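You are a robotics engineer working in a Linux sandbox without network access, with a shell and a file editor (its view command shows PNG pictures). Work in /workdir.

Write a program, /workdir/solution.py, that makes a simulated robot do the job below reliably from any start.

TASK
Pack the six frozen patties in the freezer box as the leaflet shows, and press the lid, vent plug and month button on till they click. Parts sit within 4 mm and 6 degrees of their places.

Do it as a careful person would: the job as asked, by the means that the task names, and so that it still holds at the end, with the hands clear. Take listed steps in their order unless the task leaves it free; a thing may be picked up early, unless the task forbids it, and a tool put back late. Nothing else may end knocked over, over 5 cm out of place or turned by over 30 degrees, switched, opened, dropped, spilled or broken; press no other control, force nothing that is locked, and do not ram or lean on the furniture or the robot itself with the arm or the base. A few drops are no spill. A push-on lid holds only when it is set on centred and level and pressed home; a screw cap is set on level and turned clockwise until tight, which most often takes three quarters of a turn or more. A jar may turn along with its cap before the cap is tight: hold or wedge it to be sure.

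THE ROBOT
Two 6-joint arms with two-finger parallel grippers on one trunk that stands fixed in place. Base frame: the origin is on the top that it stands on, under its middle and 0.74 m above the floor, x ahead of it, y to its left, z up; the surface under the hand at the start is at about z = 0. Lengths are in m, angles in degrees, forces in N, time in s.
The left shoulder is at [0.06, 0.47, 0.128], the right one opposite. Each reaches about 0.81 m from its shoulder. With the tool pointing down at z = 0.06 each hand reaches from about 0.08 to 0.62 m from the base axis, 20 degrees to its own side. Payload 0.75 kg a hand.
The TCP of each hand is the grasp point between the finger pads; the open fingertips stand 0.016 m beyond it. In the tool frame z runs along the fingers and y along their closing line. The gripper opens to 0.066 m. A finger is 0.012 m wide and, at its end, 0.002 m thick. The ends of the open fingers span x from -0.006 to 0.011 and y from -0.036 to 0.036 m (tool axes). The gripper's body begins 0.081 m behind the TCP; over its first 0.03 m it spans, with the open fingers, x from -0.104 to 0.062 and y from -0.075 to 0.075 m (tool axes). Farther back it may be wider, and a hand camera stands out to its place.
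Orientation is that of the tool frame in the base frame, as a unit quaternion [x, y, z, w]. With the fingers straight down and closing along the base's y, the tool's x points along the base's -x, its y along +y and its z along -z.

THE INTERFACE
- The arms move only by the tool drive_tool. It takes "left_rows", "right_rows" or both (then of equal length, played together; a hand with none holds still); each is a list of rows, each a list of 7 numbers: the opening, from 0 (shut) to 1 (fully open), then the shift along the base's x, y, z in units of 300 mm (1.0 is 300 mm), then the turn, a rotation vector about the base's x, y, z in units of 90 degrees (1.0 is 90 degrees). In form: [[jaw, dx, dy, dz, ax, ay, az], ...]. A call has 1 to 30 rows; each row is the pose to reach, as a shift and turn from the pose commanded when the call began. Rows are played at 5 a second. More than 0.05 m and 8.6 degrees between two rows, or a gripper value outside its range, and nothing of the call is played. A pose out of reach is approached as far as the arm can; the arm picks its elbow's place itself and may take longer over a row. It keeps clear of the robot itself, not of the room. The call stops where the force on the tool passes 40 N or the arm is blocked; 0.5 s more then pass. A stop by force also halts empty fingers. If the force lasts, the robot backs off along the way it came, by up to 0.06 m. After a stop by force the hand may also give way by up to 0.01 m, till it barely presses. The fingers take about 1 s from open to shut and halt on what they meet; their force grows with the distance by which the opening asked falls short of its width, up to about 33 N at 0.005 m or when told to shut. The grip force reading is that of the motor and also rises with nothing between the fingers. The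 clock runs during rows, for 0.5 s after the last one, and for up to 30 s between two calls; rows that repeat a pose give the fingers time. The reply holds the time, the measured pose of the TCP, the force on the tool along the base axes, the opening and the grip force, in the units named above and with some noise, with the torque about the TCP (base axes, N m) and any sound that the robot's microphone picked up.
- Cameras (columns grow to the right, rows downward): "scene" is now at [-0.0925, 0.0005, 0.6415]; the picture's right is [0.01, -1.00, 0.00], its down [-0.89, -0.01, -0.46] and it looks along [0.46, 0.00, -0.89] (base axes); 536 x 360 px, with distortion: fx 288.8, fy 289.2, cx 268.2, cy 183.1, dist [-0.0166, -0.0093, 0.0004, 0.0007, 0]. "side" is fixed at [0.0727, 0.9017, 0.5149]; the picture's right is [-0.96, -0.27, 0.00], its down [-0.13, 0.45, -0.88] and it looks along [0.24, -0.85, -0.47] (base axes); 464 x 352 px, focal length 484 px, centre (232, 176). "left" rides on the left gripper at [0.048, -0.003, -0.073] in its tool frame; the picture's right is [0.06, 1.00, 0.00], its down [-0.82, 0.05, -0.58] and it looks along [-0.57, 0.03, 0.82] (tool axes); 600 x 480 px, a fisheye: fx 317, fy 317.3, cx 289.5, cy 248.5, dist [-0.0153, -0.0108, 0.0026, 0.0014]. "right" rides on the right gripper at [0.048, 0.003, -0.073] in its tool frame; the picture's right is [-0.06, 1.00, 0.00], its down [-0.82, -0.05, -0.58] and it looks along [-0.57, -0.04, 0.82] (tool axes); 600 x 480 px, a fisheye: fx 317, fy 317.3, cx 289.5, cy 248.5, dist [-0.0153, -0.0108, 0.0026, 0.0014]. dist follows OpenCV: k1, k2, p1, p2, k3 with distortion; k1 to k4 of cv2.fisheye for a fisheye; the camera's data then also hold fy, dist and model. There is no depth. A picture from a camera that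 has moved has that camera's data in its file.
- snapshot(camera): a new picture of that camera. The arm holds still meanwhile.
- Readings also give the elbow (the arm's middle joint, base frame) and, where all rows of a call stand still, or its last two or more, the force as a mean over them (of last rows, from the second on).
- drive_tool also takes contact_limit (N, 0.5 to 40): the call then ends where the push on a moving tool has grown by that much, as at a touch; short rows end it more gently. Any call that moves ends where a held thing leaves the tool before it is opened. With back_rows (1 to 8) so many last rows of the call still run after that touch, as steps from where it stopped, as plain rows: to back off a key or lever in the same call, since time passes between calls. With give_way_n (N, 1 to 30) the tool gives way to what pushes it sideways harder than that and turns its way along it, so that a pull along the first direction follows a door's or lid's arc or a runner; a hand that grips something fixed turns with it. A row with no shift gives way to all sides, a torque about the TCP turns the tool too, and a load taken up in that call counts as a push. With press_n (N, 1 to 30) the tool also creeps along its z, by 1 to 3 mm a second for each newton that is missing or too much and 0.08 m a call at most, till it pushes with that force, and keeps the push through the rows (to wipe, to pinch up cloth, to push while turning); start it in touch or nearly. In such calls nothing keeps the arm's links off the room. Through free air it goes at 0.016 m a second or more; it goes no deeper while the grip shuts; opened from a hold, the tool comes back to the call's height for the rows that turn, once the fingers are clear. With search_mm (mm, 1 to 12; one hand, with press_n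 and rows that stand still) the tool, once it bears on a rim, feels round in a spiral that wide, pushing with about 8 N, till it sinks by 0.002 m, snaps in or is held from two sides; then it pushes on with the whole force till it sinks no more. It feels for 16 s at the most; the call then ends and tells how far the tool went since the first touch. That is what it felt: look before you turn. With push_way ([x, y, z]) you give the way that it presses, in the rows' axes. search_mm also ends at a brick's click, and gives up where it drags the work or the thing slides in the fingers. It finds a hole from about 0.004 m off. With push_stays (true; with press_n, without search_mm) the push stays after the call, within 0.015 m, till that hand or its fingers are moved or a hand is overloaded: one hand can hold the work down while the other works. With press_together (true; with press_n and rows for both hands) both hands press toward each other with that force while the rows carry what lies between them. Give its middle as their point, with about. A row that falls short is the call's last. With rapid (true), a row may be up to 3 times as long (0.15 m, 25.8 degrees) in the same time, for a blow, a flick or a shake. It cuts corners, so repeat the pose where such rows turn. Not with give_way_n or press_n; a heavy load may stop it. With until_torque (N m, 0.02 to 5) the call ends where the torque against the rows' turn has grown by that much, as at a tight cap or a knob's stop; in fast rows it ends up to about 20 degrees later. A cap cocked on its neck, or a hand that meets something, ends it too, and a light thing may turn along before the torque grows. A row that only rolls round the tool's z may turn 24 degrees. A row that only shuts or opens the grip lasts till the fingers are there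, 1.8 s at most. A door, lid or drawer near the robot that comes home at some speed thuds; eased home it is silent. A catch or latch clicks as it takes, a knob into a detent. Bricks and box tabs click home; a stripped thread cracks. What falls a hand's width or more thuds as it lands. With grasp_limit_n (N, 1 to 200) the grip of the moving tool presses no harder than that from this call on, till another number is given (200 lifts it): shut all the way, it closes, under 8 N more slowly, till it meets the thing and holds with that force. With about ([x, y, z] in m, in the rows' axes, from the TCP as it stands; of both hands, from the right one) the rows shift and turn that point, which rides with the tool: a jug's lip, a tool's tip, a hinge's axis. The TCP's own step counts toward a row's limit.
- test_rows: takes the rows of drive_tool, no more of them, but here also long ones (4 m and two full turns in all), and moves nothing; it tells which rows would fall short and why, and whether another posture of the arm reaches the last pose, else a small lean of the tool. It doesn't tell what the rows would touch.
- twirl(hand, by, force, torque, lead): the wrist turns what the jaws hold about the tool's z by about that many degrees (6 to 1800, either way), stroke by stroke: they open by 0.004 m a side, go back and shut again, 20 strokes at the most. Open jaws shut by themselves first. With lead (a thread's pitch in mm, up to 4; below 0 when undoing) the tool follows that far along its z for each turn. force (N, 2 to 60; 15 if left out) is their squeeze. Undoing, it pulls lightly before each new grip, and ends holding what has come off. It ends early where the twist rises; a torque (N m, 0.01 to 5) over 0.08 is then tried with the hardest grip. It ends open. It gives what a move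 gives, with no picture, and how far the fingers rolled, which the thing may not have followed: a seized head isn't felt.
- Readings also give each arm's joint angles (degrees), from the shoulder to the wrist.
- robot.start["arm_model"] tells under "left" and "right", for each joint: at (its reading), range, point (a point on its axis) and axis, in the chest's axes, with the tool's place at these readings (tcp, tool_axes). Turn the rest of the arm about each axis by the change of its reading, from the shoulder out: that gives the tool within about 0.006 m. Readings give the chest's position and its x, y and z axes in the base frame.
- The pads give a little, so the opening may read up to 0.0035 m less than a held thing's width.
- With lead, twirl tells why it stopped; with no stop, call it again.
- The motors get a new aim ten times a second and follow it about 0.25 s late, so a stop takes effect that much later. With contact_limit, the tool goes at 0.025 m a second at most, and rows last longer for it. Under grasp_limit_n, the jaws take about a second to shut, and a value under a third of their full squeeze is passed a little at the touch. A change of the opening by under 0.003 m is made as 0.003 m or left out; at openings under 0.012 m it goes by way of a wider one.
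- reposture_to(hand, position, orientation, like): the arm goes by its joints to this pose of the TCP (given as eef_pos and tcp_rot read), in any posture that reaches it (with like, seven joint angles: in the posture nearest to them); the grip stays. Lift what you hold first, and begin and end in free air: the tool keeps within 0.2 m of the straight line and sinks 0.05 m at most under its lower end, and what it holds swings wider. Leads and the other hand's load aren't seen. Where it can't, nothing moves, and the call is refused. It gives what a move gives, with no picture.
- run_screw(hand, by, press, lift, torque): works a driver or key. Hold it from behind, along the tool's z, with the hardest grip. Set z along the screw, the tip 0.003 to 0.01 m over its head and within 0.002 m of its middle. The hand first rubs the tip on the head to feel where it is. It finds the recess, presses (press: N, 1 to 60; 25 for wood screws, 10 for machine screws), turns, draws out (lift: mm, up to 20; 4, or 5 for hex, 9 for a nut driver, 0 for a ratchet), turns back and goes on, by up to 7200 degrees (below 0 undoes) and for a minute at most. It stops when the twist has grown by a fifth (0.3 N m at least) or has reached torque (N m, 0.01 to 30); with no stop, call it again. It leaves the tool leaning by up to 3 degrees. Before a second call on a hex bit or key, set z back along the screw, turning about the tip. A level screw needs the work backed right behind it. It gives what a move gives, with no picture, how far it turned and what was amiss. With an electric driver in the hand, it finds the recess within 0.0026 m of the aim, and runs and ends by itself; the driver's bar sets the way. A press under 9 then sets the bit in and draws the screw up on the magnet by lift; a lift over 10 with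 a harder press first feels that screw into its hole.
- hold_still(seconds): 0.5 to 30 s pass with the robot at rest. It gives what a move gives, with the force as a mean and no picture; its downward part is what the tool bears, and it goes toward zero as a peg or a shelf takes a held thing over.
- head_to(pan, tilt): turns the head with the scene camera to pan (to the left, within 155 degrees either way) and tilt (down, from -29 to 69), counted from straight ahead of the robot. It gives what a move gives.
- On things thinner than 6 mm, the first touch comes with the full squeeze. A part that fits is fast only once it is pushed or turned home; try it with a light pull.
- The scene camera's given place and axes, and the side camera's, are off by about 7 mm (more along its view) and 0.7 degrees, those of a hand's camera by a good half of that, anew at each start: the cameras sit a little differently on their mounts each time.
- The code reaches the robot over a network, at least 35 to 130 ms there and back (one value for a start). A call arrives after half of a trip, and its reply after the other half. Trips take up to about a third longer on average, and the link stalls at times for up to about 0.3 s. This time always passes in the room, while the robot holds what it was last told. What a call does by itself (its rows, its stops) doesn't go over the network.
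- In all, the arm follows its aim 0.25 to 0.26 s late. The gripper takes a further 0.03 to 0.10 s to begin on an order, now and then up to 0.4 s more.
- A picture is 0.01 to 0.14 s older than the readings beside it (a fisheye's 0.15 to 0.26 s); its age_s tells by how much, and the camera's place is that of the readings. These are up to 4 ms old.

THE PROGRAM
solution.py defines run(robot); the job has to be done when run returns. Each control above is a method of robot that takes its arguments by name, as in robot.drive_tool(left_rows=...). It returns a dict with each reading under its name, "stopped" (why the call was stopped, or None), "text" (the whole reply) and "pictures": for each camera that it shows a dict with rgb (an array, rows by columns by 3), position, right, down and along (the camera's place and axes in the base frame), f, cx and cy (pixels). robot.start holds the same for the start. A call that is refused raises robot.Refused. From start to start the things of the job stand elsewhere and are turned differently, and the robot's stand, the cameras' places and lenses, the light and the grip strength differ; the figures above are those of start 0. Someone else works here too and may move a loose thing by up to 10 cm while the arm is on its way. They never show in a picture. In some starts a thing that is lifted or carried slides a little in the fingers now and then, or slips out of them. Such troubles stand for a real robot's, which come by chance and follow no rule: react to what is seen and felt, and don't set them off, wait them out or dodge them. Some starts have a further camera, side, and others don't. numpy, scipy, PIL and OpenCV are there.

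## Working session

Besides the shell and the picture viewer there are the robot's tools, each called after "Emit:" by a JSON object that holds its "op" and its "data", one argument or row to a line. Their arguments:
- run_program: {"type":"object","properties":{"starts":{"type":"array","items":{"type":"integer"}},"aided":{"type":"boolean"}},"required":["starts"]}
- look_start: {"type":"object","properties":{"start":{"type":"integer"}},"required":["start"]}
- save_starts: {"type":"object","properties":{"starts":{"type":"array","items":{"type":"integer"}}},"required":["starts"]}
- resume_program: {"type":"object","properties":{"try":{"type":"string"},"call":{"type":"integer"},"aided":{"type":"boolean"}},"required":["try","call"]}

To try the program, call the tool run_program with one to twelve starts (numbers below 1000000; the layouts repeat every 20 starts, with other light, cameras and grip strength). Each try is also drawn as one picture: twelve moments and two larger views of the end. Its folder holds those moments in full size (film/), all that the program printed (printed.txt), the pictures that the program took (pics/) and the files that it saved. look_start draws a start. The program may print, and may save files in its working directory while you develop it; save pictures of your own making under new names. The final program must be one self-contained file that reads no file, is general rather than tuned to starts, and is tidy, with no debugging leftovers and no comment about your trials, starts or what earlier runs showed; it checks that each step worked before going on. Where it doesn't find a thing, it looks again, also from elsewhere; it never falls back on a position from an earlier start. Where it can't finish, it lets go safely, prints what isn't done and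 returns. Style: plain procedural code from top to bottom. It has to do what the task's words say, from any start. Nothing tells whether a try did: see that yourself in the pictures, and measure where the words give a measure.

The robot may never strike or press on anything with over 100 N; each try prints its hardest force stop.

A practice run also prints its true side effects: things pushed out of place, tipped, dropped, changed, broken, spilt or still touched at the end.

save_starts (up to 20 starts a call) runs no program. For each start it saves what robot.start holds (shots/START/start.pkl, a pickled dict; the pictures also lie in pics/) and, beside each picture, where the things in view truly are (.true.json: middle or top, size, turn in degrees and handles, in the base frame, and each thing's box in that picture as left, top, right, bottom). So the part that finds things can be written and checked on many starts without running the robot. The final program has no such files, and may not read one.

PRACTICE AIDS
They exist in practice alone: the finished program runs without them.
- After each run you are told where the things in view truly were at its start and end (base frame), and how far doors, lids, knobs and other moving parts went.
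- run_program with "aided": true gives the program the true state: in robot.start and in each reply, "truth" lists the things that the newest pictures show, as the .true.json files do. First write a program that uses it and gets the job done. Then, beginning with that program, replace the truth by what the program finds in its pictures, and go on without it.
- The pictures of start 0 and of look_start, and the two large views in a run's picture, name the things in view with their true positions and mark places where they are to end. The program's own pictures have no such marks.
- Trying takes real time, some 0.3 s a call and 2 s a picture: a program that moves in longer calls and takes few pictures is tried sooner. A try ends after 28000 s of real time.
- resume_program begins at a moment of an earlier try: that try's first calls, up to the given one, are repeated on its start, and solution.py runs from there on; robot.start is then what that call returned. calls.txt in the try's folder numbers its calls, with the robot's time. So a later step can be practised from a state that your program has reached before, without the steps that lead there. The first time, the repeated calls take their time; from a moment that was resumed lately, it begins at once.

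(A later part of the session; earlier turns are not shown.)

```bash
cd /workdir && cat src/d_arm.py src/e_look.py
```

```text
# ---------------------------------------------------------------- the arms
# An arm's state is what its readings get wrong (six joint offsets, a twist of the tool and a height),
# followed by x, y, z and yaw of the thing that its camera looked at last.

JOINTS = [0, 1, 3, 4, 5, 6]
PLAY = np.radians([0.16, 0.82, 0.37, 0.11, 0.14, 0.15])  # how far friction lets each joint trail its command
STICKING = np.radians(0.2)  # and how much farther before a joint at rest breaks loose
STATE_SPREAD = np.r_[np.radians([1.2, 0.9, 0.9, 2.8, 1.8, 1.2]), [0.002] * 3, np.radians([0.7, 0.7, 1.5]), 0.002, np.ones(4)]
FULL_OPENING = 0.066
PAD_X = 0.0028  # the middle of the fingertips along the tool's x
ARM_LENGTH, HAND_LENGTH = 0.604, 0.2  # from the shoulder to the wrist, and from there to the TCP
FOOT_RADIUS = 0.1235  # the robot lets the TCP come no nearer to an arm's first axis
TRAVEL_HEIGHT = 0.14
WRIST_RANGE = 165.0
FRICTION_FORCE, GRIP_FORCE, HOME_FORCE, PRESS_FORCE = 5.5, 15.0, 23.0, 34.0
GRIP_WIDTH = {"box": 0.0026, "rack": 0.0073, "lid": 0.0155, "patty": 0.0525, "plug": 0.0228, "button": 0.0347}
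ROW_UNITS = np.array([0.3] * 3 + [np.pi / 2] * 3)
BODY = np.array([[x, y, -0.081] for x in np.linspace(-0.104, 0.062, 7) for y in np.linspace(-0.075, 0.075, 7)])


class Trouble(Exception):
    """A step did not work."""


def new_arm(start, name):
    model = start["arm_model"][name]
    chest = from_axes(start["chest axes"], start["chest position"])
    axes = np.array(model["axis"])[JOINTS] @ chest[:3, :3].T
    arm = {"name": name, "axes": axes / norm(axes, axis=1)[:, None], "points": mapped(chest, model["point"])[JOINTS],
           "zero": np.radians(model["at"])[JOINTS], "range": np.radians(model["range"])[JOINTS],
           "zero pose": chest @ from_axes(model["tool_axes"], model["tcp"]),
           "state": np.zeros(17), "cov": np.diag(STATE_SPREAD ** 2), "linked": None,
           "play": np.zeros(6), "jaw": FULL_OPENING, "held": None}
    take_readings(arm, start)
    arm["mount"] = arm["stated mount"] = inv(chain(arm, arm["joints"])[0]) @ camera_pose(start["pictures"][name])
    return arm


def chain(arm, joints):
    """The tool's pose as it is read at these joint angles, and how it moves with each of them."""
    pose, axes, points = np.eye(4), [], []
    for axis, point, angle in zip(arm["axes"], arm["points"], joints - arm["zero"]):
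        axes.append(pose[:3, :3] @ axis)
        points.append(mapped(pose, point))
        turn = twist(np.r_[0, 0, 0, axis * angle])
        turn[:3, 3] = point - turn[:3, :3] @ point
        pose = pose @ turn
    pose = pose @ arm["zero pose"]
    return pose, np.c_[np.cross(axes, pose[:3, 3] - np.array(points)), axes].T


def solve_chain(arm, pose, joints):
    for _ in range(20):
        reached, rate = chain(arm, joints)
        miss = gap(pose, reached)
        if norm(miss) < 2e-5:
            return joints
        joints = joints + np.clip(np.linalg.solve(rate.T @ rate + 1e-6 * np.eye(6), rate.T @ miss), -0.3, 0.3)
    raise Trouble("a place is out of the %s arm's reach" % arm["name"])


def tool_pose(arm, state=None):
    """Where the tool truly is, as far as the arm's errors are known."""
    state = arm["state"] if state is None else state
    return frame(z=state[12]) @ chain(arm, arm["joints"] + state[:6])[0] @ twist(state[6:12])


def joints_for(arm, pose, joints):
    state = arm["state"]
    return solve_chain(arm, frame(z=-state[12]) @ pose @ inv(twist(state[6:12])), joints + state[:6]) - state[:6]


def take_readings(arm, reply):
    """Joint angles that agree best with both the angles and the pose that were read, each of them rounded."""
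    name = arm["name"]
    pose = twist(np.r_[reply[name + "_eef_pos"], Rotation.from_quat(reply[name + "_tcp_rot"]).as_rotvec()])
    joints = np.radians(reply[name + "_joint angles"])[JOINTS]
    reached, rate = chain(arm, joints)
    weight = np.array([100.0] * 3 + [0.7] * 3)
    arm["joints"] = joints + np.linalg.solve((rate.T * weight) @ rate + np.eye(6), (rate.T * weight) @ gap(pose, reached))
    arm["opening"] = reply[name + "_opening"]
    arm["force"] = np.array(reply.get(name + "_mean force", reply[name + "_ft_force"]))


def unrolled(arm, pose):
    """A pose as bearing and distance from the shoulder, height, turn of the wrist and lean of the tool."""
    dx, dy = pose[:2, 3] - arm["points"][0, :2]
    bearing, yaw = np.degrees(np.arctan2(dy, dx)), yaw_of(pose)
    lean = untwist(inv(frame(yaw=yaw) @ FINGERS_DOWN) @ pose)[3:]
    return np.r_[bearing, np.hypot(dx, dy), pose[2, 3], wrapped(yaw - bearing), lean]


def rolled(arm, parts):
    upright = frame(*arm["points"][0, :2], 0, parts[0]) @ frame(parts[1], 0, parts[2], parts[3]) @ FINGERS_DOWN
    return upright @ twist(np.r_[0, 0, 0, parts[4:]])


def spare_reach(arm, pose):
    """How much farther from the shoulder the arm could hold the tool."""
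    return ARM_LENGTH - norm(mapped(pose, [0, 0, -HAND_LENGTH]) - arm["points"][1])


def within_reach(arm, pose):
    """The pose, drawn in where the arm is too short and pushed out where the fingers would come too near its foot."""
    parts = unrolled(arm, pose)
    parts[1] += min(spare_reach(arm, pose) - 0.008, 0)
    if parts[1] < 0.15 and parts[2] < 0.11:
        as_read = chain(arm, joints_for(arm, pose, arm["joints"]))[0]
        parts[1] += max(FOOT_RADIUS - unrolled(arm, as_read)[1], 0)
    return rolled(arm, parts)


def led(play, step):
    """How far the command must lead each joint after this step of the joints."""
    bound = np.maximum(PLAY, np.minimum(abs(play), PLAY + STICKING) - abs(step))
    return np.clip(play + 8 * step, -bound, bound)


def let_go(arm):
    """Notes that the held thing has left the fingers, and where."""
    arm["held"]["pose"] = levelled(tool_pose(arm) @ arm["grip"])
    arm["held"] = arm["linked"] = None


def send(rig, arm, commands, still=1, **options):
    """Plays a list of joint commands as rows, and keeps track of how far the command leads the joints."""
    commands = [arm["joints"] + arm["play"]] + commands
    commands += commands[-1:] * still
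    poses = [chain(arm, command)[0] for command in commands]
    rows = [[arm["jaw"] / FULL_OPENING] + (gap(pose, poses[0]) / ROW_UNITS).tolist() for pose in poses[1:]]
    reply = rig["robot"].drive_tool(**{arm["name"] + "_rows": rows}, **options)
    take_readings(arm, reply)
    arm["play"] = commands[-1] - arm["joints"]
    rig["clicks"] += any("snap" in line or "click" in line for line in reply["text"].split("\n") if "heard" in line)
    if reply["stopped"]:
        arm["play"] = np.zeros(6)
    thing = arm["held"]
    if thing and (arm["opening"] < GRIP_WIDTH[thing["kind"]] / 2 or "left the tool" in (reply["stopped"] or "")):
        let_go(arm)
        raise Trouble("the %s slipped out of the fingers" % thing["kind"])
    if reply["stopped"]:
        raise Trouble("the %s arm was %s" % (arm["name"], reply["stopped"]))


def drive(rig, arm, path):
    """Plays a list of tool poses, leading each joint by what its friction holds back."""
    began = joints = arm["joints"]
    play, commands = arm["play"], []
    for pose in path:
        goal = joints_for(arm, pose, joints)
        joints, play = goal, led(play, goal - joints)
        commands.append(joints + play)
    send(rig, arm, commands)
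    sliding = (abs(arm["joints"] - began) > 0.002) & (abs(play) >= PLAY)
    arm["play"] = np.where(sliding, play, np.clip(arm["play"], -PLAY - STICKING, PLAY + STICKING))


def between(arm, start, goal, share):
    """A pose on the way from start to goal: nearly a straight line, but never close past the shoulder."""
    a, b = unrolled(arm, start), unrolled(arm, goal)
    parts, swing = a + (b - a) * share, np.radians(b[0] - a[0])
    parts[1] = max(parts[1] * np.cos(swing / 2) / np.cos(swing * (share - 0.5)), min(a[1], b[1], 0.28))
    return rolled(arm, parts)


def move(rig, arm, goal, step=0.035):
    """Eases the tool to the goal, by at most about step in a row."""
    here, goal = tool_pose(arm), within_reach(arm, goal)
    start, end = unrolled(arm, here), unrolled(arm, goal)
    way = end - start
    length = norm([np.radians(way[0]) * max(start[1], end[1]), way[1], way[2]])
    turn = max(norm([way[0] + way[3], *np.degrees(way[4:])]), abs(way[3]) / 2)
    count = int(1.5 * max(length / step, turn / 7.0)) + 4
    if count > 27:
        move(rig, arm, between(arm, here, goal, 0.5), step)
        return move(rig, arm, goal, step)
    drive(rig, arm, [between(arm, here, goal, s * s * (3 - 2 * s)) for s in np.arange(1, count + 1) / count])


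def settle(rig, arm, goal, within=0.0006):
    """Moves to the goal and corrects until the tool is there sideways."""
    goal = within_reach(arm, goal)
    for _ in range(7):
        move(rig, arm, goal, 0.015)
        miss = gap(goal, tool_pose(arm))
        if max(norm(miss[:2]), abs(miss[2]) / 4, norm(miss[3:]) * 0.08) < within:
            break


def lower(rig, arm, goal, step):
    """Straight down to the goal in short steps; gives the height that is left where something is in the way."""
    left, stalls, deeper = tool_pose(arm)[2, 3] - goal[2, 3], 0, 0
    for _ in range(25):
        if left < 0.0015 or stalls > 1:
            break
        force, aim = arm["force"][2], left - left / np.ceil(left / step)
        move(rig, arm, shifted(goal, (aim - deeper) * UP), 0.01)
        before, left = left, tool_pose(arm)[2, 3] - goal[2, 3]
        # A step that falls short without force has met only the joints' friction, and the next one aims deeper.
        short, bearing = left > (before + aim) / 2, arm["force"][2] > FRICTION_FORCE
        deeper = min(deeper + 0.001, 0.003) if short and not bearing else 0
        stalls += (short and bearing) + 2 * (left > aim + 0.002 and arm["force"][2] > max(force, 0) + 8)
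    return left


def rise(rig, arm, height, step=0.035):
    """Straight up; the first stretch is made in short moves, each of which keeps the tool on its line."""
    start = tool_pose(arm)
    for z in start[2, 3] + np.array([0.008, 0.025]):
        if z < height - 0.01:
            move(rig, arm, at_height(start, z), 0.01)
    if start[2, 3] < height - 0.005:
        move(rig, arm, at_height(start, height), step)


def bear_down(rig, arm, spot, deeper):
    """Pushes a little harder and keeps the tip over the spot. Only shoulder and elbow are loaded, so the wrist stays put."""
    rate = chain(arm, arm["joints"])[1]
    load = rate[2] * [0, 1, 1, 0, 0, 0]
    drift = gap(at_height(spot, tool_pose(arm)[2, 3]), tool_pose(arm))
    more = 0.5 * np.linalg.solve(rate, drift) - deeper * load / (load @ load)
    send(rig, arm, [arm["joints"] + arm["play"] + share * more for share in (0.5, 1.0)], still=2)


def clicked(rig, thing):
    return rig["clicks"] > thing["clicks before"]


def press(rig, arm, thing, spot, depth):
    """Pushes down at the spot, no farther than depth, until the thing clicks, and then on till it sits flat."""
    for _ in range(50):
        enough = HOME_FORCE if clicked(rig, thing) else PRESS_FORCE
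        if arm["force"][2] > enough or tool_pose(arm)[2, 3] < spot[2, 3] - depth:
            break
        bear_down(rig, arm, spot, 0.002)
    thing["home"] = clicked(rig, thing)
    move(rig, arm, at_height(spot, tool_pose(arm)[2, 3]), 0.01)


def drag(rig, arm, shift):
    """Bears lightly on what lies under the fingertips and draws it along by the level shift."""
    spot = tool_pose(arm)
    for _ in range(3):
        bear_down(rig, arm, spot, 0.002)
    spot = shifted(spot, shift)
    for _ in range(14):
        if gap(spot, tool_pose(arm))[:2] @ shift[:2] < 0.0003 * norm(shift[:2]):
            break
        bear_down(rig, arm, spot, 0.0)
    move(rig, arm, tool_pose(arm), 0.01)


def set_jaw(rig, arm, opening):
    arm["jaw"] = opening
    send(rig, arm, [], still=3, grasp_limit_n=GRIP_FORCE)


def room(rig, arm, pose):
    """The least distance from the gripper's body to the head's post, the arm's own foot and the leaning leaflet."""
    points = mapped(pose, BODY)
    post = norm(points[:, :2], axis=1) - 0.035
    foot = norm(points[:, :2] - arm["points"][0, :2], axis=1) - 0.055
    leaflet = np.maximum(rig["leaflet"][0] + 0.3 * points[:, 2] - points[:, 0],
                         abs(points[:, 1] - rig["leaflet"][1]) - LEAFLET_HALF_WIDTH)
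    return min(post.min(), foot.min(), leaflet.min())


def travel(rig, arm, goal, height=TRAVEL_HEIGHT):
    """Up to the height, over to the goal and down to it. Where room is short, the wrist turns out in the open."""
    rise(rig, arm, height)
    here, over = tool_pose(arm), at_height(goal, max(height, goal[2, 3]))
    rooms = [room(rig, arm, between(arm, here, over, share)) for share in np.linspace(0, 1, 25)]
    if min(rooms) < min(rooms[0], rooms[-1], 0.025) - 0.003:
        for end in (here, over):
            open_place = np.array([-35 * np.sign(arm["points"][0, 1]), 0.3, over[2, 3], unrolled(arm, end)[3], 0, 0, 0])
            move(rig, arm, rolled(arm, open_place))
    move(rig, arm, over)
    if goal[2, 3] < height:
        move(rig, arm, goal)


def park(rig, arm, outward=0.0):
    """Takes the hand aside, out of the head's view and the other hand's way."""
    goal = rolled(arm, np.array([outward * np.sign(arm["points"][0, 1]), 0.23, 0.21, 0, 0, 0, 0]))
    if norm(gap(goal, tool_pose(arm))[:3]) > 0.03:
        travel(rig, arm, goal)
# ---------------------------------------------------------------- looking with a hand's camera

LOOK_NOISE = np.diag(np.r_[[0.0003] * 3, np.radians([0.15] * 3)] ** 2)
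STATE_DRIFT = np.diag(np.r_[np.radians([0.05] * 6), np.zeros(11)] ** 2)
GRIP_SPREAD = np.r_[0.003, 0.0007, 0.003, np.radians([1.0, 4.0, 1.5])]
ROUND_GRIP_SPREAD = np.r_[0.003, 0.0005, 0.002, np.radians([0.3, 1.5, 0.3])]


def take_picture(rig, arm):
    return rig["robot"].snapshot(camera=arm["name"])["pictures"][arm["name"]]


def best_fit(fits, favour=0.0):
    """The fit that found the largest share of its edges; the first one is favoured by so much."""
    return max(filter(None, fits), key=lambda fit: fit["share"] + favour * (fit is fits[0]), default=None)


def fit_fingers(pic, stated, opening):
    """Finds the black fingers in their own camera's picture."""
    model = finger_model(opening)
    edges = model["edges"][::3]
    normal = edge_geometry(pic, stated, edges)[1]
    shifts = np.stack(np.meshgrid(np.arange(-14, 15), np.arange(-12, 13), np.arange(-20, 21, 2)), -1).reshape(-1, 1, 3) / 1000
    uv = project(pic, mapped(stated, edges[:, :3] + shifts))
    light = np.log(smooth(pic, 2.0).mean(2) + 10)
    score = np.clip(sample(light, uv + 4 * normal) - sample(light, uv - 4 * normal), 0, 1).mean(1)
    pose = stated @ frame(*shifts[score.argmax(), 0])
    return fit_edges(pic, pose, model, [], pose, np.diag([0.004 ** 2] * 3 + [0.001 ** 2] * 3))


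def calibrate_camera(rig, arm):
    """Measures where the camera sits on the gripper, against one background after another."""
    best = None
    side = np.sign(arm["points"][0, 1])
    for x, y, yaw in ((0.2, 0.14, -70), (0.22, 0.12, -120), (0.25, 0.15, -30), (0.2, 0.25, -100)):
        travel(rig, arm, frame(x, side * y, 0.17, side * yaw) @ FINGERS_DOWN)
        best = best_fit([best, fit_fingers(take_picture(rig, arm), inv(arm["stated mount"]), arm["opening"])])
        if best and best["share"] > 0.9:
            break
    if best is None or best["share"] < 0.5:
        raise Trouble("the %s camera does not show its fingers" % arm["name"])
    arm["mount"] = inv(best["pose"])


def covers_for(arm, others=()):
    """What may stand between this hand's camera and a thing: the gripper, its load and the other things."""
    tool = inv(arm["mount"])
    covers = [(tool, gripper_solids(arm["opening"]))]
    if arm["held"]:
        covers.append((tool @ arm["grip"], COVERS[arm["held"]["kind"]]))
    return covers + [(tool @ inv(tool_pose(arm)) @ other["pose"], COVERS[other["kind"]]) for other in others]


def pose_in(state):
    return frame(*state[13:16], np.degrees(state[16]))


def in_camera(arm, state):
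    return inv(tool_pose(arm, state) @ arm["mount"]) @ pose_in(state)


def refine(arm, pic, model, covers, state, cov):
    """Fits the model, and corrects the thing's place and the arm's errors together."""
    expected = in_camera(arm, state)
    rate = np.array([untwist(inv(expected) @ in_camera(arm, state + step)) for step in 1e-4 * np.eye(17)]).T / 1e-4
    spread = rate @ cov @ rate.T + LOOK_NOISE
    fit = fit_edges(pic, expected, model, covers, expected, spread)
    if fit:
        gain = cov @ rate.T @ inv(spread)
        fit["state"] = state + gain @ untwist(inv(expected) @ fit["pose"])
        fit["cov"] = cov - gain @ (spread - inv(inv(spread) + fit["info"])) @ gain.T
    return fit


def fit_level(arm, pic, thing, covers, span, turn):
    """The best fit of the thing as it stands level at its usual height, within span and turn of its last place."""
    model = MODELS[thing["kind"]]
    flips = (0, 180) if thing["kind"] == "lid" and span > 0.02 else (0,)
    # As long as the wrist's errors are unknown, the search begins from several guesses at them.
    bends = np.radians([0, -2.5, 2.5, -5, 5]) if arm["cov"][3, 3] > np.radians(1.5) ** 2 else [0.0]
    fits = []
    for flip, pitch, roll in product(flips, bends, bends[:3]):
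        state, cov = arm["state"].copy(), arm["cov"].copy()
        state[3:5] += pitch, 1.3 * roll
        camera = tool_pose(arm, state) @ arm["mount"]
        found = camera @ search_edges(pic, inv(camera) @ thing["pose"] @ frame(yaw=flip), model, covers, span, turn)
        state[13:] = *found[:2, 3], thing["rests at"], np.radians(yaw_of(found))
        cov[13:], cov[:, 13:] = 0, 0
        cov[13:, 13:] = np.diag([0.01, 0.01, thing["height spread"], 0.05]) ** 2
        fits.append(refine(arm, pic, model, covers, state, cov))
    if arm["linked"] is thing:
        fits.append(refine(arm, pic, model, covers, arm["state"], arm["cov"]))
    return best_fit(fits[::-1], 0.04 * (arm["linked"] is thing))


def fit_askew(arm, pic, thing, covers, span, turn):
    """The best fit of the thing as it leans or lies on something else; the arm's errors count as known."""
    model, back = MODELS[thing["kind"]], inv(tool_pose(arm) @ arm["mount"])
    lean = np.radians(15 if thing["kind"] in RADIUS else 5)
    flips = (0, 180) if thing["kind"] == "lid" else (0,)
    guesses = [back @ thing["pose"]]
    for height, flip in product((0.002, 0.011, 0.02), flips):
        level = at_height(levelled(thing["pose"]), thing["rests at"] + height) @ frame(yaw=flip)
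        found = search_edges(pic, back @ level, model, covers, span, turn)
        guesses += [found @ twist([0, 0, 0, a * lean, b * lean, 0]) for a, b in ((1, 0), (-1, 0), (0, 1), (0, -1))]
    cov = np.diag([0.004, 0.004, 0.004, lean, lean, 0.1]) ** 2
    return best_fit([fit_edges(pic, guess, model, covers, guess, cov) for guess in guesses])


def locate(arm, pic, thing, span, others=()):
    """Looks for the thing within span of its last place, and updates that place if it is there."""
    kind = thing["kind"]
    # On its spot, which has the same colour, plug or button shows only a part of its outline.
    least = LEAST_SHARE[kind] - 0.1 * (kind in PEG_X and "holder" in thing)
    search = (arm, pic, thing, covers_for(arm, others), span, 0 if kind in RADIUS else min(10, 400 * span))
    fit = fit_level(*search)
    share = fit["share"] if fit else 0
    if share < least + 0.17 and not thing["sits"] and kind not in PEG_X:
        askew = fit_askew(*search)
        if askew and askew["share"] > max(share, least) + 0.12:
            thing["pose"], arm["linked"] = tool_pose(arm) @ arm["mount"] @ askew["pose"], None
            return askew
    if share < least:
        return None
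    arm["state"], arm["cov"], arm["linked"] = fit["state"], fit["cov"] + STATE_DRIFT, thing
    thing["pose"] = pose_in(fit["state"])
    return fit


def look_at(rig, arm, thing, span, others=()):
    """Locates the thing from where the hand is, else from a little higher and farther back; gives the picture."""
    for step in (None, frame(x=0.015, z=-0.015)):
        if step is not None:
            move(rig, arm, tool_pose(arm) @ step)
        pic = take_picture(rig, arm)
        if arm["held"]:
            measure_grip(arm, pic)
        if locate(arm, pic, thing, span, others):
            return pic
    raise Trouble("the %s is not where it was" % thing["kind"])


def measure_grip(arm, pic):
    """Updates how the held thing sits in the fingers; if it has slid or swung, it is sought farther off."""
    kind, tool = arm["held"]["kind"], inv(arm["mount"])
    covers = [(tool, gripper_solids(arm["opening"]))]
    back = inv(arm["grip"])
    lever = np.cross(back[:3, 3], back[:3, :3], axisb=0, axisc=0)
    to_thing = np.block([[back[:3, :3], lever], [np.zeros((3, 3)), back[:3, :3]]])
    cov = to_thing @ np.diag((ROUND_GRIP_SPREAD if kind in RADIUS else GRIP_SPREAD) ** 2) @ to_thing.T
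    pinch = frame(x=PAD_X, z=0.01)
    slides = [pinch @ twist([x, 0, z, 0, np.radians(pitch), 0]) @ inv(pinch)
              for x in (0, -0.006, 0.006) for z in (0, 0.005) for pitch in (0, -9, 9)]
    fits = []
    for slide in slides:
        expected = tool @ slide @ arm["grip"]
        fits.append(fit_edges(pic, expected, MODELS[kind], covers, expected, cov))
        if fits[0] and fits[0]["share"] > LEAST_SHARE[kind] + 0.1:
            break
    fit = best_fit(fits, 0.05)
    if not fit or fit["share"] < LEAST_SHARE[kind]:
        raise Trouble("the %s does not sit right in the fingers" % kind)
    arm["grip"] = arm["mount"] @ fit["pose"]
    return fit
```

```bash
cd /workdir && cat src/f_job.py
```

```text
# ---------------------------------------------------------------- the survey

ORDER = ["rack", "patty", "patty"] * 3 + ["lid", "plug", "button"]
PUSH_FITS = ("lid", "plug", "button")
SIGHT_HEIGHT = {"lid": 0.016, "rack": 0.008, "patty": 0.012, "plug": 0.009, "button": 0.009}
# the TCP's height over the thing's origin, where that origin lies along the tool's x, and the opening before the grip
GRIPS = {"rack": (0.026, -0.008, 0.022), "lid": (0.02, -0.008, 0.036), "patty": (0.0262, PAD_X, FULL_OPENING),
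         "plug": (0.0205, PAD_X, 0.038), "button": (0.0205, PAD_X, 0.05)}


def loose_thing(kind, place):
    """A part that lies on the table or on a tray."""
    height = 0.002 + LID_DEPTH * (kind == "lid")
    return {"kind": kind, "pose": at_height(place, height), "rests at": height, "height spread": 0.002, "sits": False}


def hand_over(pose, yaw, height, x=PAD_X):
    """The tool pointing down at this height over the pose, whose origin then lies at the tool's x."""
    return frame(*pose[:2, 3], pose[2, 3] + height, yaw) @ FINGERS_DOWN @ frame(x=-x)


def leaned(pose, lean):
    """The tool leaned by some degrees about the line through its fingertips, whose lower corners keep their height."""
    tips = frame(x=PAD_X, z=0.016)
    return shifted(pose @ tips @ twist([0, 0, 0, 0, np.radians(lean), 0]) @ inv(tips), 0.00008 * abs(lean) * UP)


def nearest_arm(rig, pose):
    return min(rig["arms"], key=lambda arm: norm(pose[:2, 3] - arm["points"][0, :2]))


def make_way(rig, arm):
    for other in rig["arms"]:
        if other is not arm:
            park(rig, other)


def ease(rig, arm, pose):
    """How well the arm can hold the tool like this: by reach and room round the hand, then by a wrist near its middle."""
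    _, distance, _, wrist, _, lean, _ = unrolled(arm, pose)
    sine, cosine = np.sin(np.radians(wrist)), np.cos(np.radians(wrist))
    # The robot keeps its gripper's body off the arm's foot; that body is narrowest on the camera's side.
    off_foot = distance - 0.147 - 0.047 * min(1.3 * abs(sine), 1) + 0.046 * lean * cosine
    return (min(room(rig, arm, pose), 0.03) + min(spare_reach(arm, pose) - 0.02, 0) + 10 * min(off_foot, 0)
            - 0.01 * abs(wrist) / 180 - (abs(wrist) > WRIST_RANGE))


def packed(rig, kind):
    return [thing for thing in rig["packed"] if thing["kind"] == kind]


def loose(rig, kind):
    return [thing for thing in rig["loose"] if thing["kind"] == kind]


def failures_at(rig, place):
    """The tool's poses at which something has gone wrong over this place."""
    return [pose for pose in rig["failures"] if apart(pose, place) < 0.03]


def outer_part(rig):
    """What shows of the box from above: the lid once it is on."""
    return (packed(rig, "lid") or [rig["box"]])[0]


def carry_along(rig, thing):
    """The box and all in it follow one of its parts that has been located anew."""
    rig["box"]["pose"] = thing["pose"] @ inv(thing["seat"])
    for part in rig["packed"]:
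        part["pose"] = rig["box"]["pose"] @ part["seat"]


def look_at_box(rig, arm, span):
    """Locates the box from above, with the fingers across its long axis, as they bring racks and lid."""
    outer = outer_part(rig)
    make_way(rig, arm)
    arm["jaw"] = FULL_OPENING
    view = max((hand_over(outer["pose"], yaw_of(outer["pose"]) + turn, 0.075) for turn in (90, -90)),
               key=lambda pose: ease(rig, arm, pose))
    travel(rig, arm, view)
    look_at(rig, arm, outer, span, packed(rig, "plug"))
    carry_along(rig, outer)
    rig["last arm"] = arm


def survey(rig, wanted):
    """Finds the box and the loose parts with the head's camera, from one side after another till the wanted kind shows."""
    box, outer, box_found = rig["box"], outer_part(rig), False
    for pan, outward in ((4, 0), (22, 30), (-18, -20)):
        for arm in rig["arms"]:
            park(rig, arm, outward)
        rig["robot"].head_to(pan=pan, tilt=60)
        pic = rig["robot"].snapshot(camera="scene")["pictures"]["scene"]
        rig["leaflet"] = sight_leaflet(pic)
        reach = np.min([norm(GRID[..., :2] - arm["points"][0, :2], axis=-1) for arm in rig["arms"]], axis=0)
        allowed = (GRID[..., 0] < rig["leaflet"][0]) | (abs(GRID[..., 1] - rig["leaflet"][1]) > LEAFLET_HALF_WIDTH + 0.03)
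        allowed &= (reach > 0.08) & (reach < 0.66) & (GRID[..., 0] > -0.07)
        near = abs(GRID[..., 1]) < 0.35 if box["pose"] is None else outside("box", box["pose"], GRID) < 0.07
        if outer is box:
            places = sight_box(pic, allowed & near, bool(rig["packed"]))
        else:
            places = sightings(pic, "lid", outer["rests at"], near)
        for place in places:
            known = outer["pose"]
            turn = 0 if known is None or abs(wrapped(yaw_of(place) - yaw_of(known))) < 90 else 180
            outer["pose"] = place @ frame(yaw=turn)
            try:
                look_at_box(rig, nearest_arm(rig, place), 0.045)
                break
            except Trouble:
                outer["pose"] = known
        else:
            continue
        # The hand has seen the box more exactly; the head's picture is shifted to agree with it.
        error = (outer["pose"] - place)[:3, 3] * [1, 1, 0]
        pic["position"] = np.array(pic["position"]) + error
        rig["leaflet"] = rig["leaflet"] + error[:2]
        back = inv(box["pose"])
        behind_box = blocked(block(0, 0, LID_X, LID_Y, -BOX_HEIGHT, 0.01, 0.004), mapped(back, pic["position"]),
                             mapped(back, GRID.reshape(-1, 3))).reshape(allowed.shape)
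        rig["bare"] = (likeness(tints_at(pic, 0.006), "wood") > 0.4) | behind_box
        rig["loose"] = []
        for kind, height in SIGHT_HEIGHT.items():
            places = sightings(pic, kind, height, allowed & ~behind_box)
            places.sort(key=lambda pose: len(failures_at(rig, pose)) // 2)
            for pose in places[:ORDER.count(kind) - len(packed(rig, kind))]:
                rig["loose"].append(loose_thing(kind, pose))
                allowed &= outside(kind, pose, GRID) > 0
        if wanted is None or loose(rig, wanted):
            return
        box_found = True
    if not box_found or wanted not in RADIUS:
        raise Trouble("the %s is nowhere to be seen" % (wanted if box_found else "box"))
    # The box may hide a small thing from the head; a hand is sent to look behind it.
    places = [shifted(box["pose"], [BOX_X + 0.04, y, 0]) for y in (-0.04, 0.04)]
    rig["loose"].append(loose_thing(wanted, min(places, key=lambda pose: len(failures_at(rig, pose)))))


# ---------------------------------------------------------------- bringing the box within reach of both hands


def box_ease(rig, pose):
    """How much reach and room both hands have to spare over the two ends of a box that stands like this."""
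    ends = [hand_over(pose @ frame(x=x), yaw_of(pose) + 90, 0.06) for x in PEG_X.values()]
    return min(min(spare_reach(arm, end), norm(end[:2, 3]) - 0.115) for arm in rig["arms"] for end in ends)


def box_spot(rig):
    """A bare spot on the table where both hands reach the box well."""
    taken = ~rig["bare"]
    for thing in rig["loose"]:
        taken |= outside(thing["kind"], thing["pose"], GRID) < 0.012
    taken = GRID[cv2.morphologyEx(taken.astype(np.uint8), cv2.MORPH_OPEN, np.ones((3, 3))) > 0]
    taken = taken[(abs(taken[:, 0] - 0.22) < 0.2) & (abs(taken[:, 1]) < 0.2)]
    spots = [frame(x, y, BOX_HEIGHT) for x in np.arange(0.19, 0.26, 0.01) for y in np.arange(-0.07, 0.071, 0.005)]
    margins = [(box_ease(rig, spot), np.min(outside("box", spot, taken), initial=0.04)) for spot in spots]
    return spots[np.argmax([min(pair) + 0.1 * sum(pair) for pair in margins])]


def box_holds(rig):
    """The ways to take the box, as tool poses in its frame: by the middle of a wall, or by the lid's handle."""
    if packed(rig, "lid"):
        return [hand_over(frame(z=LID_PLATE), yaw, GRIPS["lid"][0]) for yaw in (90, -90)]
    x, y = BOX_X - BOX_WALL / 2, BOX_Y - BOX_WALL / 2
    walls = [(frame(y=y), 0), (frame(y=-y), 0), (frame(x=x), 90), (frame(x=-x), 90)]
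    return [hand_over(wall, yaw + flip, -0.002) for wall, yaw in walls for flip in (0, 180)]


def bring_box(rig):
    """Sets the box down between the arms, its long axis pointing ahead, unless it stands well enough."""
    box, outer = rig["box"], outer_part(rig)
    goal = box_spot(rig) @ frame(yaw=180 * (abs(wrapped(yaw_of(box["pose"]))) > 90))
    turn = wrapped(yaw_of(goal) - yaw_of(box["pose"]))
    if abs(turn) < 20 and box_ease(rig, box["pose"]) > min(0.008, box_ease(rig, goal) - 0.015):
        return

    def merit(choice):
        arm, hold = choice
        ends = [shifted(pose @ hold, 0.04 * UP) for pose in (box["pose"], goal)]
        start, end = (unrolled(arm, pose) for pose in ends)
        long_way_round = abs(end[0] + end[3] - start[0] - start[3] - turn) > 90
        return min(ease(rig, arm, pose) for pose in ends) - 0.1 * abs(hold[0, 3]) - long_way_round

    arm, hold = max(((arm, hold) for arm in rig["arms"] for hold in box_holds(rig)), key=merit)
    make_way(rig, arm)
    arm["jaw"] = 0.02 if outer is box else GRIPS["lid"][2]
    for height, span in ((0.075, 0.03), (0.045, 0.01)):
        travel(rig, arm, shifted(box["pose"] @ hold, height * UP), BOX_HEIGHT + height)
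        look_at(rig, arm, outer, span, packed(rig, "plug"))
        carry_along(rig, outer)
    settle(rig, arm, shifted(box["pose"] @ hold, 0.025 * UP), 0.001)
    grasp(rig, arm, outer, box["pose"] @ hold)
    rise(rig, arm, tool_pose(arm)[2, 3] + 0.035, 0.015)
    down = goal @ outer["seat"] @ inv(arm["grip"])
    move(rig, arm, shifted(down, 0.035 * UP), 0.02)
    if lower(rig, arm, shifted(down, -0.001 * UP), 0.008) > 0.007:
        raise Trouble("something lies under the box")
    release(rig, arm)
    outer["pose"] = at_height(outer["pose"], outer["rests at"])
    look_at_box(rig, arm, 0.02)


# ---------------------------------------------------------------- picking up


def grasp(rig, arm, thing, pose):
    """Goes down round the thing, shuts the fingers and checks by their opening that they hold it."""
    if lower(rig, arm, pose, 0.009) > 0.004:
        raise Trouble("something is in the fingers' way at the %s" % thing["kind"])
    set_jaw(rig, arm, 0.0)
    if abs(arm["opening"] - GRIP_WIDTH[thing["kind"]]) > 0.0015 + 0.03 * GRIP_WIDTH[thing["kind"]]:
        raise Trouble("the fingers missed the %s" % thing["kind"])
    arm["held"], arm["linked"], arm["taken at"] = thing, None, at_height(within_reach(arm, pose), tool_pose(arm)[2, 3])
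    arm["grip"] = inv(arm["taken at"]) @ thing["pose"]
    arm["level hold"] = levelled(thing["pose"]) @ inv(arm["grip"])


def release(rig, arm, gap_each_side=0.006):
    let_go(arm)
    set_jaw(rig, arm, min(arm["opening"] + 2 * gap_each_side, FULL_OPENING))
    rise(rig, arm, max(0.105, tool_pose(arm)[2, 3] + 0.03), 0.02)


def clutter(rig, arm, pic, thing, pose):
    """How much stands where the open fingers come down and shut: the box, or edges in the picture, such as a tray's rim."""
    half = GRIPS[thing["kind"]][2] / 2
    flanks = mapped(pose, [[x, side * y, -0.035] for x in (-0.028, 0.028) for y in (half, half + 0.025) for side in (1, -1)])
    cost = max(0.01 - outside("lid", rig["box"]["pose"], flanks).min(), 0) * 10 * (thing["rests at"] < 0.02)
    if pic is not None:
        tips = mapped(pose, [[x, side * y, 0.018] for x in np.linspace(-0.01, 0.016, 14)
                             for y in np.linspace(RADIUS[thing["kind"]], half + 0.009, 10) for side in (1, -1)])
        tips = mapped(inv(tool_pose(arm) @ arm["mount"]), tips)
        uv = project(pic, tips[~hidden(covers_for(arm, [thing]), tips)])[None]
        if uv.size:
            shades = np.log(np.array([sample(smooth(pic, 1.5), uv + step)[0] for step in ([2, 0], [-2, 0], [0, 2], [0, -2])]) + 15)
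            slope = np.hypot(shades[0] - shades[1], shades[2] - shades[3]).max(-1)
            hues = shades[0] - shades[0].mean(1, keepdims=True)
            cost += 0.3 * np.maximum(slope - 0.12, 0).mean() + 0.1 * np.maximum(norm(hues - np.median(hues, 0), axis=1) - 0.1, 0).mean()
    return cost


def grip_pose(thing, turn, lean):
    height, x, _ = GRIPS[thing["kind"]]
    return leaned(thing["pose"] @ hand_over(frame(), turn, height, x), lean)


def best_grip(rig, arm, thing, pic=None):
    """The hand's turn against the thing and its lean, which lets it reach round things very near or far."""
    is_round = thing["kind"] in RADIUS

    def merit(grip):
        pose = grip_pose(thing, *grip)
        failures = sum(abs(wrapped(yaw_of(pose) - yaw_of(other), 180 if is_round else 360)) < 25
                       for other in failures_at(rig, pose))
        return (ease(rig, arm, pose) - 0.0004 * abs(grip[1]) - 0.02 * failures
                - (clutter(rig, arm, pic, thing, pose) if is_round else 0))

    leans = (0, 12, 25) if unrolled(arm, grip_pose(thing, 0, 0))[1] < 0.3 else (0, -8, -16)
    return max(product(range(0, 360, 10), leans) if is_round else [(90, 0), (270, 0)], key=merit)


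def pick(rig, arm, thing):
    make_way(rig, arm)
    arm["jaw"] = FULL_OPENING
    travel(rig, arm, at_height(grip_pose(thing, *best_grip(rig, arm, thing)), TRAVEL_HEIGHT))
    grip = best_grip(rig, arm, thing, look_at(rig, arm, thing, 0.045))
    arm["jaw"] = GRIPS[thing["kind"]][2]
    travel(rig, arm, shifted(grip_pose(thing, *grip), 0.04 * UP))
    look_at(rig, arm, thing, 0.012)
    settle(rig, arm, shifted(grip_pose(thing, *grip), 0.02 * UP), 0.001)
    grasp(rig, arm, thing, grip_pose(thing, *grip))
    rise(rig, arm, tool_pose(arm)[2, 3] + 0.04, 0.02)
    measure_grip(arm, take_picture(rig, arm))


# ---------------------------------------------------------------- setting in place

# The hand's turns against a seat: patties are held across the box, racks and lid along it.
SEAT_TURNS = {"patty": (0, 180), "rack": (90, 270), "lid": (90, 270), "plug": (90, 270, 0, 180), "button": (90, 270, 0, 180)}


def next_seat(rig, kind):
    """The part that takes the next thing of this kind, and the thing's place on it."""
    count = len(packed(rig, kind))
    if kind == "rack":
        return rig["box"], frame(z=BOX_FLOOR + count * RACK_HEIGHT - BOX_HEIGHT)
    if kind == "patty":
        return packed(rig, "rack")[-1], frame(x=RING_X * (-1) ** count, z=RACK_PLATE)
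    if kind == "lid":
        return rig["box"], frame(z=LID_PLATE)
    return packed(rig, "lid")[0], frame(x=PEG_X[kind])


def lying_on(rig, holder):
    return [] if holder is rig["box"] else [part for part in rig["packed"] if part["holder"] is holder]


def holding_at(arm, place, turn):
    """The tool's pose that brings the held thing to the place; a round one is held as it was taken."""
    if arm["held"]["kind"] in RADIUS:
        tool = frame(yaw=yaw_of(place) + turn - yaw_of(arm["level hold"])) @ arm["level hold"]
        return shifted(tool, place[:3, 3] - (tool @ arm["grip"])[:3, 3])
    return min((place @ frame(yaw=flip) @ inv(arm["grip"]) for flip in (0, 180)),
               key=lambda tool: abs(wrapped(yaw_of(tool) - yaw_of(place) - turn)))


def set_down(rig, arm, holder, seat):
    """Lines the held thing up over its seat by sight and lowers it there; gives the tool's pose at the seat."""
    kind = arm["held"]["kind"]
    # The height at which the thing just clears the rim or the peg. Racks and lid are looked past, from a little ahead.
    clear = BOX_HEIGHT + {"lid": LID_DEPTH, "plug": 0.014, "button": 0.014}.get(kind, 0)
    views = ((0, 0.035), (0, 0.015)) if kind in RADIUS else ((-0.02, 0.045), (-0.016, 0.018))
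    turn = max(SEAT_TURNS[kind], key=lambda turn: ease(rig, arm, holding_at(arm, at_height(holder["pose"] @ seat, clear), turn)))

    def over(z):
        return holding_at(arm, at_height(holder["pose"] @ seat, z), turn)

    for _ in range(3):
        for (ahead, height), span in zip(views, (0.02, 0.006)):
            travel(rig, arm, over(clear + height) @ frame(x=ahead), over(clear + height)[2, 3])
            look_at(rig, arm, holder, span, lying_on(rig, holder))
        settle(rig, arm, over(clear + 0.008), 0.001)
        measure_grip(arm, take_picture(rig, arm))
        settle(rig, arm, over(clear + 0.003))
        goal = over((holder["pose"] @ seat)[2, 3] + (0.002 if kind in PUSH_FITS else -0.001))
        # Deeper down, the box is too narrow for the fingers to open round a patty; it sinks the last bit by itself.
        goal = at_height(goal, max(goal[2, 3], 0.039)) if kind == "patty" else goal
        if lower(rig, arm, over(clear - 0.006), 0.005) < 0.003 and lower(rig, arm, goal, 0.011) < 0.004:
            return goal
        rise(rig, arm, over(clear + 0.02)[2, 3], 0.015)
    raise Trouble("the %s does not go down to its seat" % kind)


def deliver(rig, arm, thing):
    """Takes a part to its seat. Once it has left the fingers there, even by a slip, it counts as packed but unchecked."""
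    kind = thing["kind"]
    holder, seat = next_seat(rig, kind)
    pick(rig, arm, thing)
    thing.update({"clicks before": rig["clicks"], "home": False})
    try:
        spot = set_down(rig, arm, holder, seat)
        if kind == "lid":
            press(rig, arm, thing, spot, 0.01)
        release(rig, arm, 0.0018 if kind == "patty" else 0.006)
    finally:
        place = holder["pose"] @ seat
        if not arm["held"] and apart(thing["pose"], place) < 0.04:
            flip = 180 * (abs(wrapped(yaw_of(thing["pose"]) - yaw_of(place))) > 90)
            thing.update({"holder": holder, "seat": holder["seat"] @ seat @ frame(yaw=flip),
                          "rests at": place[2, 3], "height spread": 0.001 if kind in PEG_X else 0.003})
            rig["packed"].append(thing)


# ---------------------------------------------------------------- making sure that a part sits right


def check_seat(rig, arm, thing):
    """Looks at the part packed last and its holder together; gives the part's place on the holder."""
    kind, holder = thing["kind"], thing["holder"]
    beside = [part for part in lying_on(rig, holder) if part is not thing]
    arm["jaw"] = FULL_OPENING
    for turn, span in ((0, 0.012), (0, 0.04), (90, 0.04)):
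        yaws = [yaw_of(tool_pose(arm)) + side * turn for side in (1, -1)]
        views = [at_height(hand_over(rig["box"]["pose"] @ thing["seat"], yaw, 0), TRAVEL_HEIGHT) for yaw in yaws]
        travel(rig, arm, max(views, key=lambda view: ease(rig, arm, view)))
        pic = take_picture(rig, arm) if kind == "lid" else look_at(rig, arm, holder, 0.012, lying_on(rig, holder))
        carry_along(rig, holder)
        place = thing["pose"]
        if locate(arm, pic, thing, span, beside):
            return place
    rig["packed"].pop()
    raise Trouble("the %s is not at its seat" % kind)


def touch(rig, arm, kind, place):
    """Brings the shut fingertips down till they all but touch the middle of a part that lies at this place."""
    top = hand_over(place, yaw_of(tool_pose(arm)), HEIGHT.get(kind, LID_HANDLE) + 0.019)
    set_jaw(rig, arm, 0.0)
    settle(rig, arm, shifted(top, 0.008 * UP))
    lower(rig, arm, top, 0.004)
    return top


def secure(rig, arm, thing):
    """Shifts a patty into its ring, presses a push fit home, or lifts a part and seats it anew, until it sits right."""
    kind, presses = thing["kind"], 0
    for attempt in range(5):
        if thing["home"]:
            break
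        place = check_seat(rig, arm, thing)
        off = gap(thing["pose"], place)
        centred = norm(off[:2]) < (0.0022 + 0.0004 * attempt if kind == "patty" else 0.004)
        if kind not in PUSH_FITS and centred and abs(off[2]) < 0.005 and tilt_of(thing["pose"]) < 5:
            break
        if kind == "patty":
            touch(rig, arm, kind, thing["pose"] if off[2] > 0.004 else at_height(thing["pose"], place[2, 3]))
            drag(rig, arm, -off[:3])
        elif kind in PUSH_FITS and (clicked(rig, thing) or centred and presses < 2):
            presses += 1
            press(rig, arm, thing, touch(rig, arm, kind, place), 0.011)
        else:
            presses = 0
            deliver(rig, arm, rig["packed"].pop())
        rise(rig, arm, TRAVEL_HEIGHT, 0.02)
    else:
        raise Trouble("the %s does not sit right" % kind)
    thing.update({"sits": True, "height spread": 0.001, "pose": rig["box"]["pose"] @ thing["seat"]})


# ---------------------------------------------------------------- the job


def put_back(rig, arm):
    """Sets a held thing down where it was taken, and leaves the hand open and high."""
    if arm["held"]:
        travel(rig, arm, shifted(arm["taken at"], 0.03 * UP), TRAVEL_HEIGHT if arm["held"] is not outer_part(rig) else 0.11)
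        lower(rig, arm, arm["taken at"], 0.008)
        release(rig, arm)
    if arm["jaw"] == 0:
        set_jaw(rig, arm, min(arm["opening"] + 0.004, FULL_OPENING))
    rise(rig, arm, TRAVEL_HEIGHT, 0.02)


def pack_next(rig, kind):
    """Packs one part of this kind, or goes on with the one that has not been checked yet."""
    unchecked = not all(part["sits"] for part in rig["packed"])
    if not loose(rig, kind):
        for arm in rig["arms"]:
            put_back(rig, arm)
        for arm in rig["arms"]:
            if arm["mount"] is arm["stated mount"]:
                make_way(rig, arm)
                calibrate_camera(rig, arm)
        survey(rig, None if unchecked else kind)
    if not unchecked:
        bring_box(rig)
        thing = max(loose(rig, kind), key=lambda thing: (thing["pose"][1, 3] > rig["leaflet"][1], -thing["pose"][0, 3]))
        rig["loose"] = [other for other in rig["loose"] if other is not thing]
        arm = nearest_arm(rig, thing["pose"])
        if kind in ("rack", "lid") or arm is not rig["last arm"]:
            look_at_box(rig, arm, 0.045)
        deliver(rig, arm, thing)
    secure(rig, rig["last arm"], rig["packed"][-1])


def insist(rig, step, *arguments):
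    """Tries a step until it works, each time with a new look at the table; tells whether it did."""
    for _ in range(6):
        try:
            step(rig, *arguments)
            return True
        except (Trouble, rig["robot"].Refused) as trouble:
            print("Trouble:", trouble)
            rig["loose"] = []
            rig["failures"] += [tool_pose(arm) for arm in rig["arms"] if tool_pose(arm)[2, 3] < 0.18]
    return False


def stand_clear(rig):
    for arm in rig["arms"]:
        put_back(rig, arm)
        park(rig, arm)


def run(robot):
    box = {"kind": "box", "pose": None, "rests at": BOX_HEIGHT, "height spread": 0.0005, "sits": True, "seat": np.eye(4)}
    rig = {"robot": robot, "arms": [new_arm(robot.start, name) for name in ("right", "left")], "last arm": None,
           "box": box, "leaflet": np.array([1.0, 0.0]), "loose": [], "packed": [], "failures": [], "clicks": 0}
    done = 0
    while done < len(ORDER) and insist(rig, pack_next, ORDER[done]):
        done += 1
    if not insist(rig, stand_clear):
        print("Not done: the hands are not clear.")
    if done < len(ORDER):
        print("Not done: %s." % ", ".join(ORDER[done:]))
    else:
        print("The box is packed; lid, vent plug and month button have clicked home.")
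```

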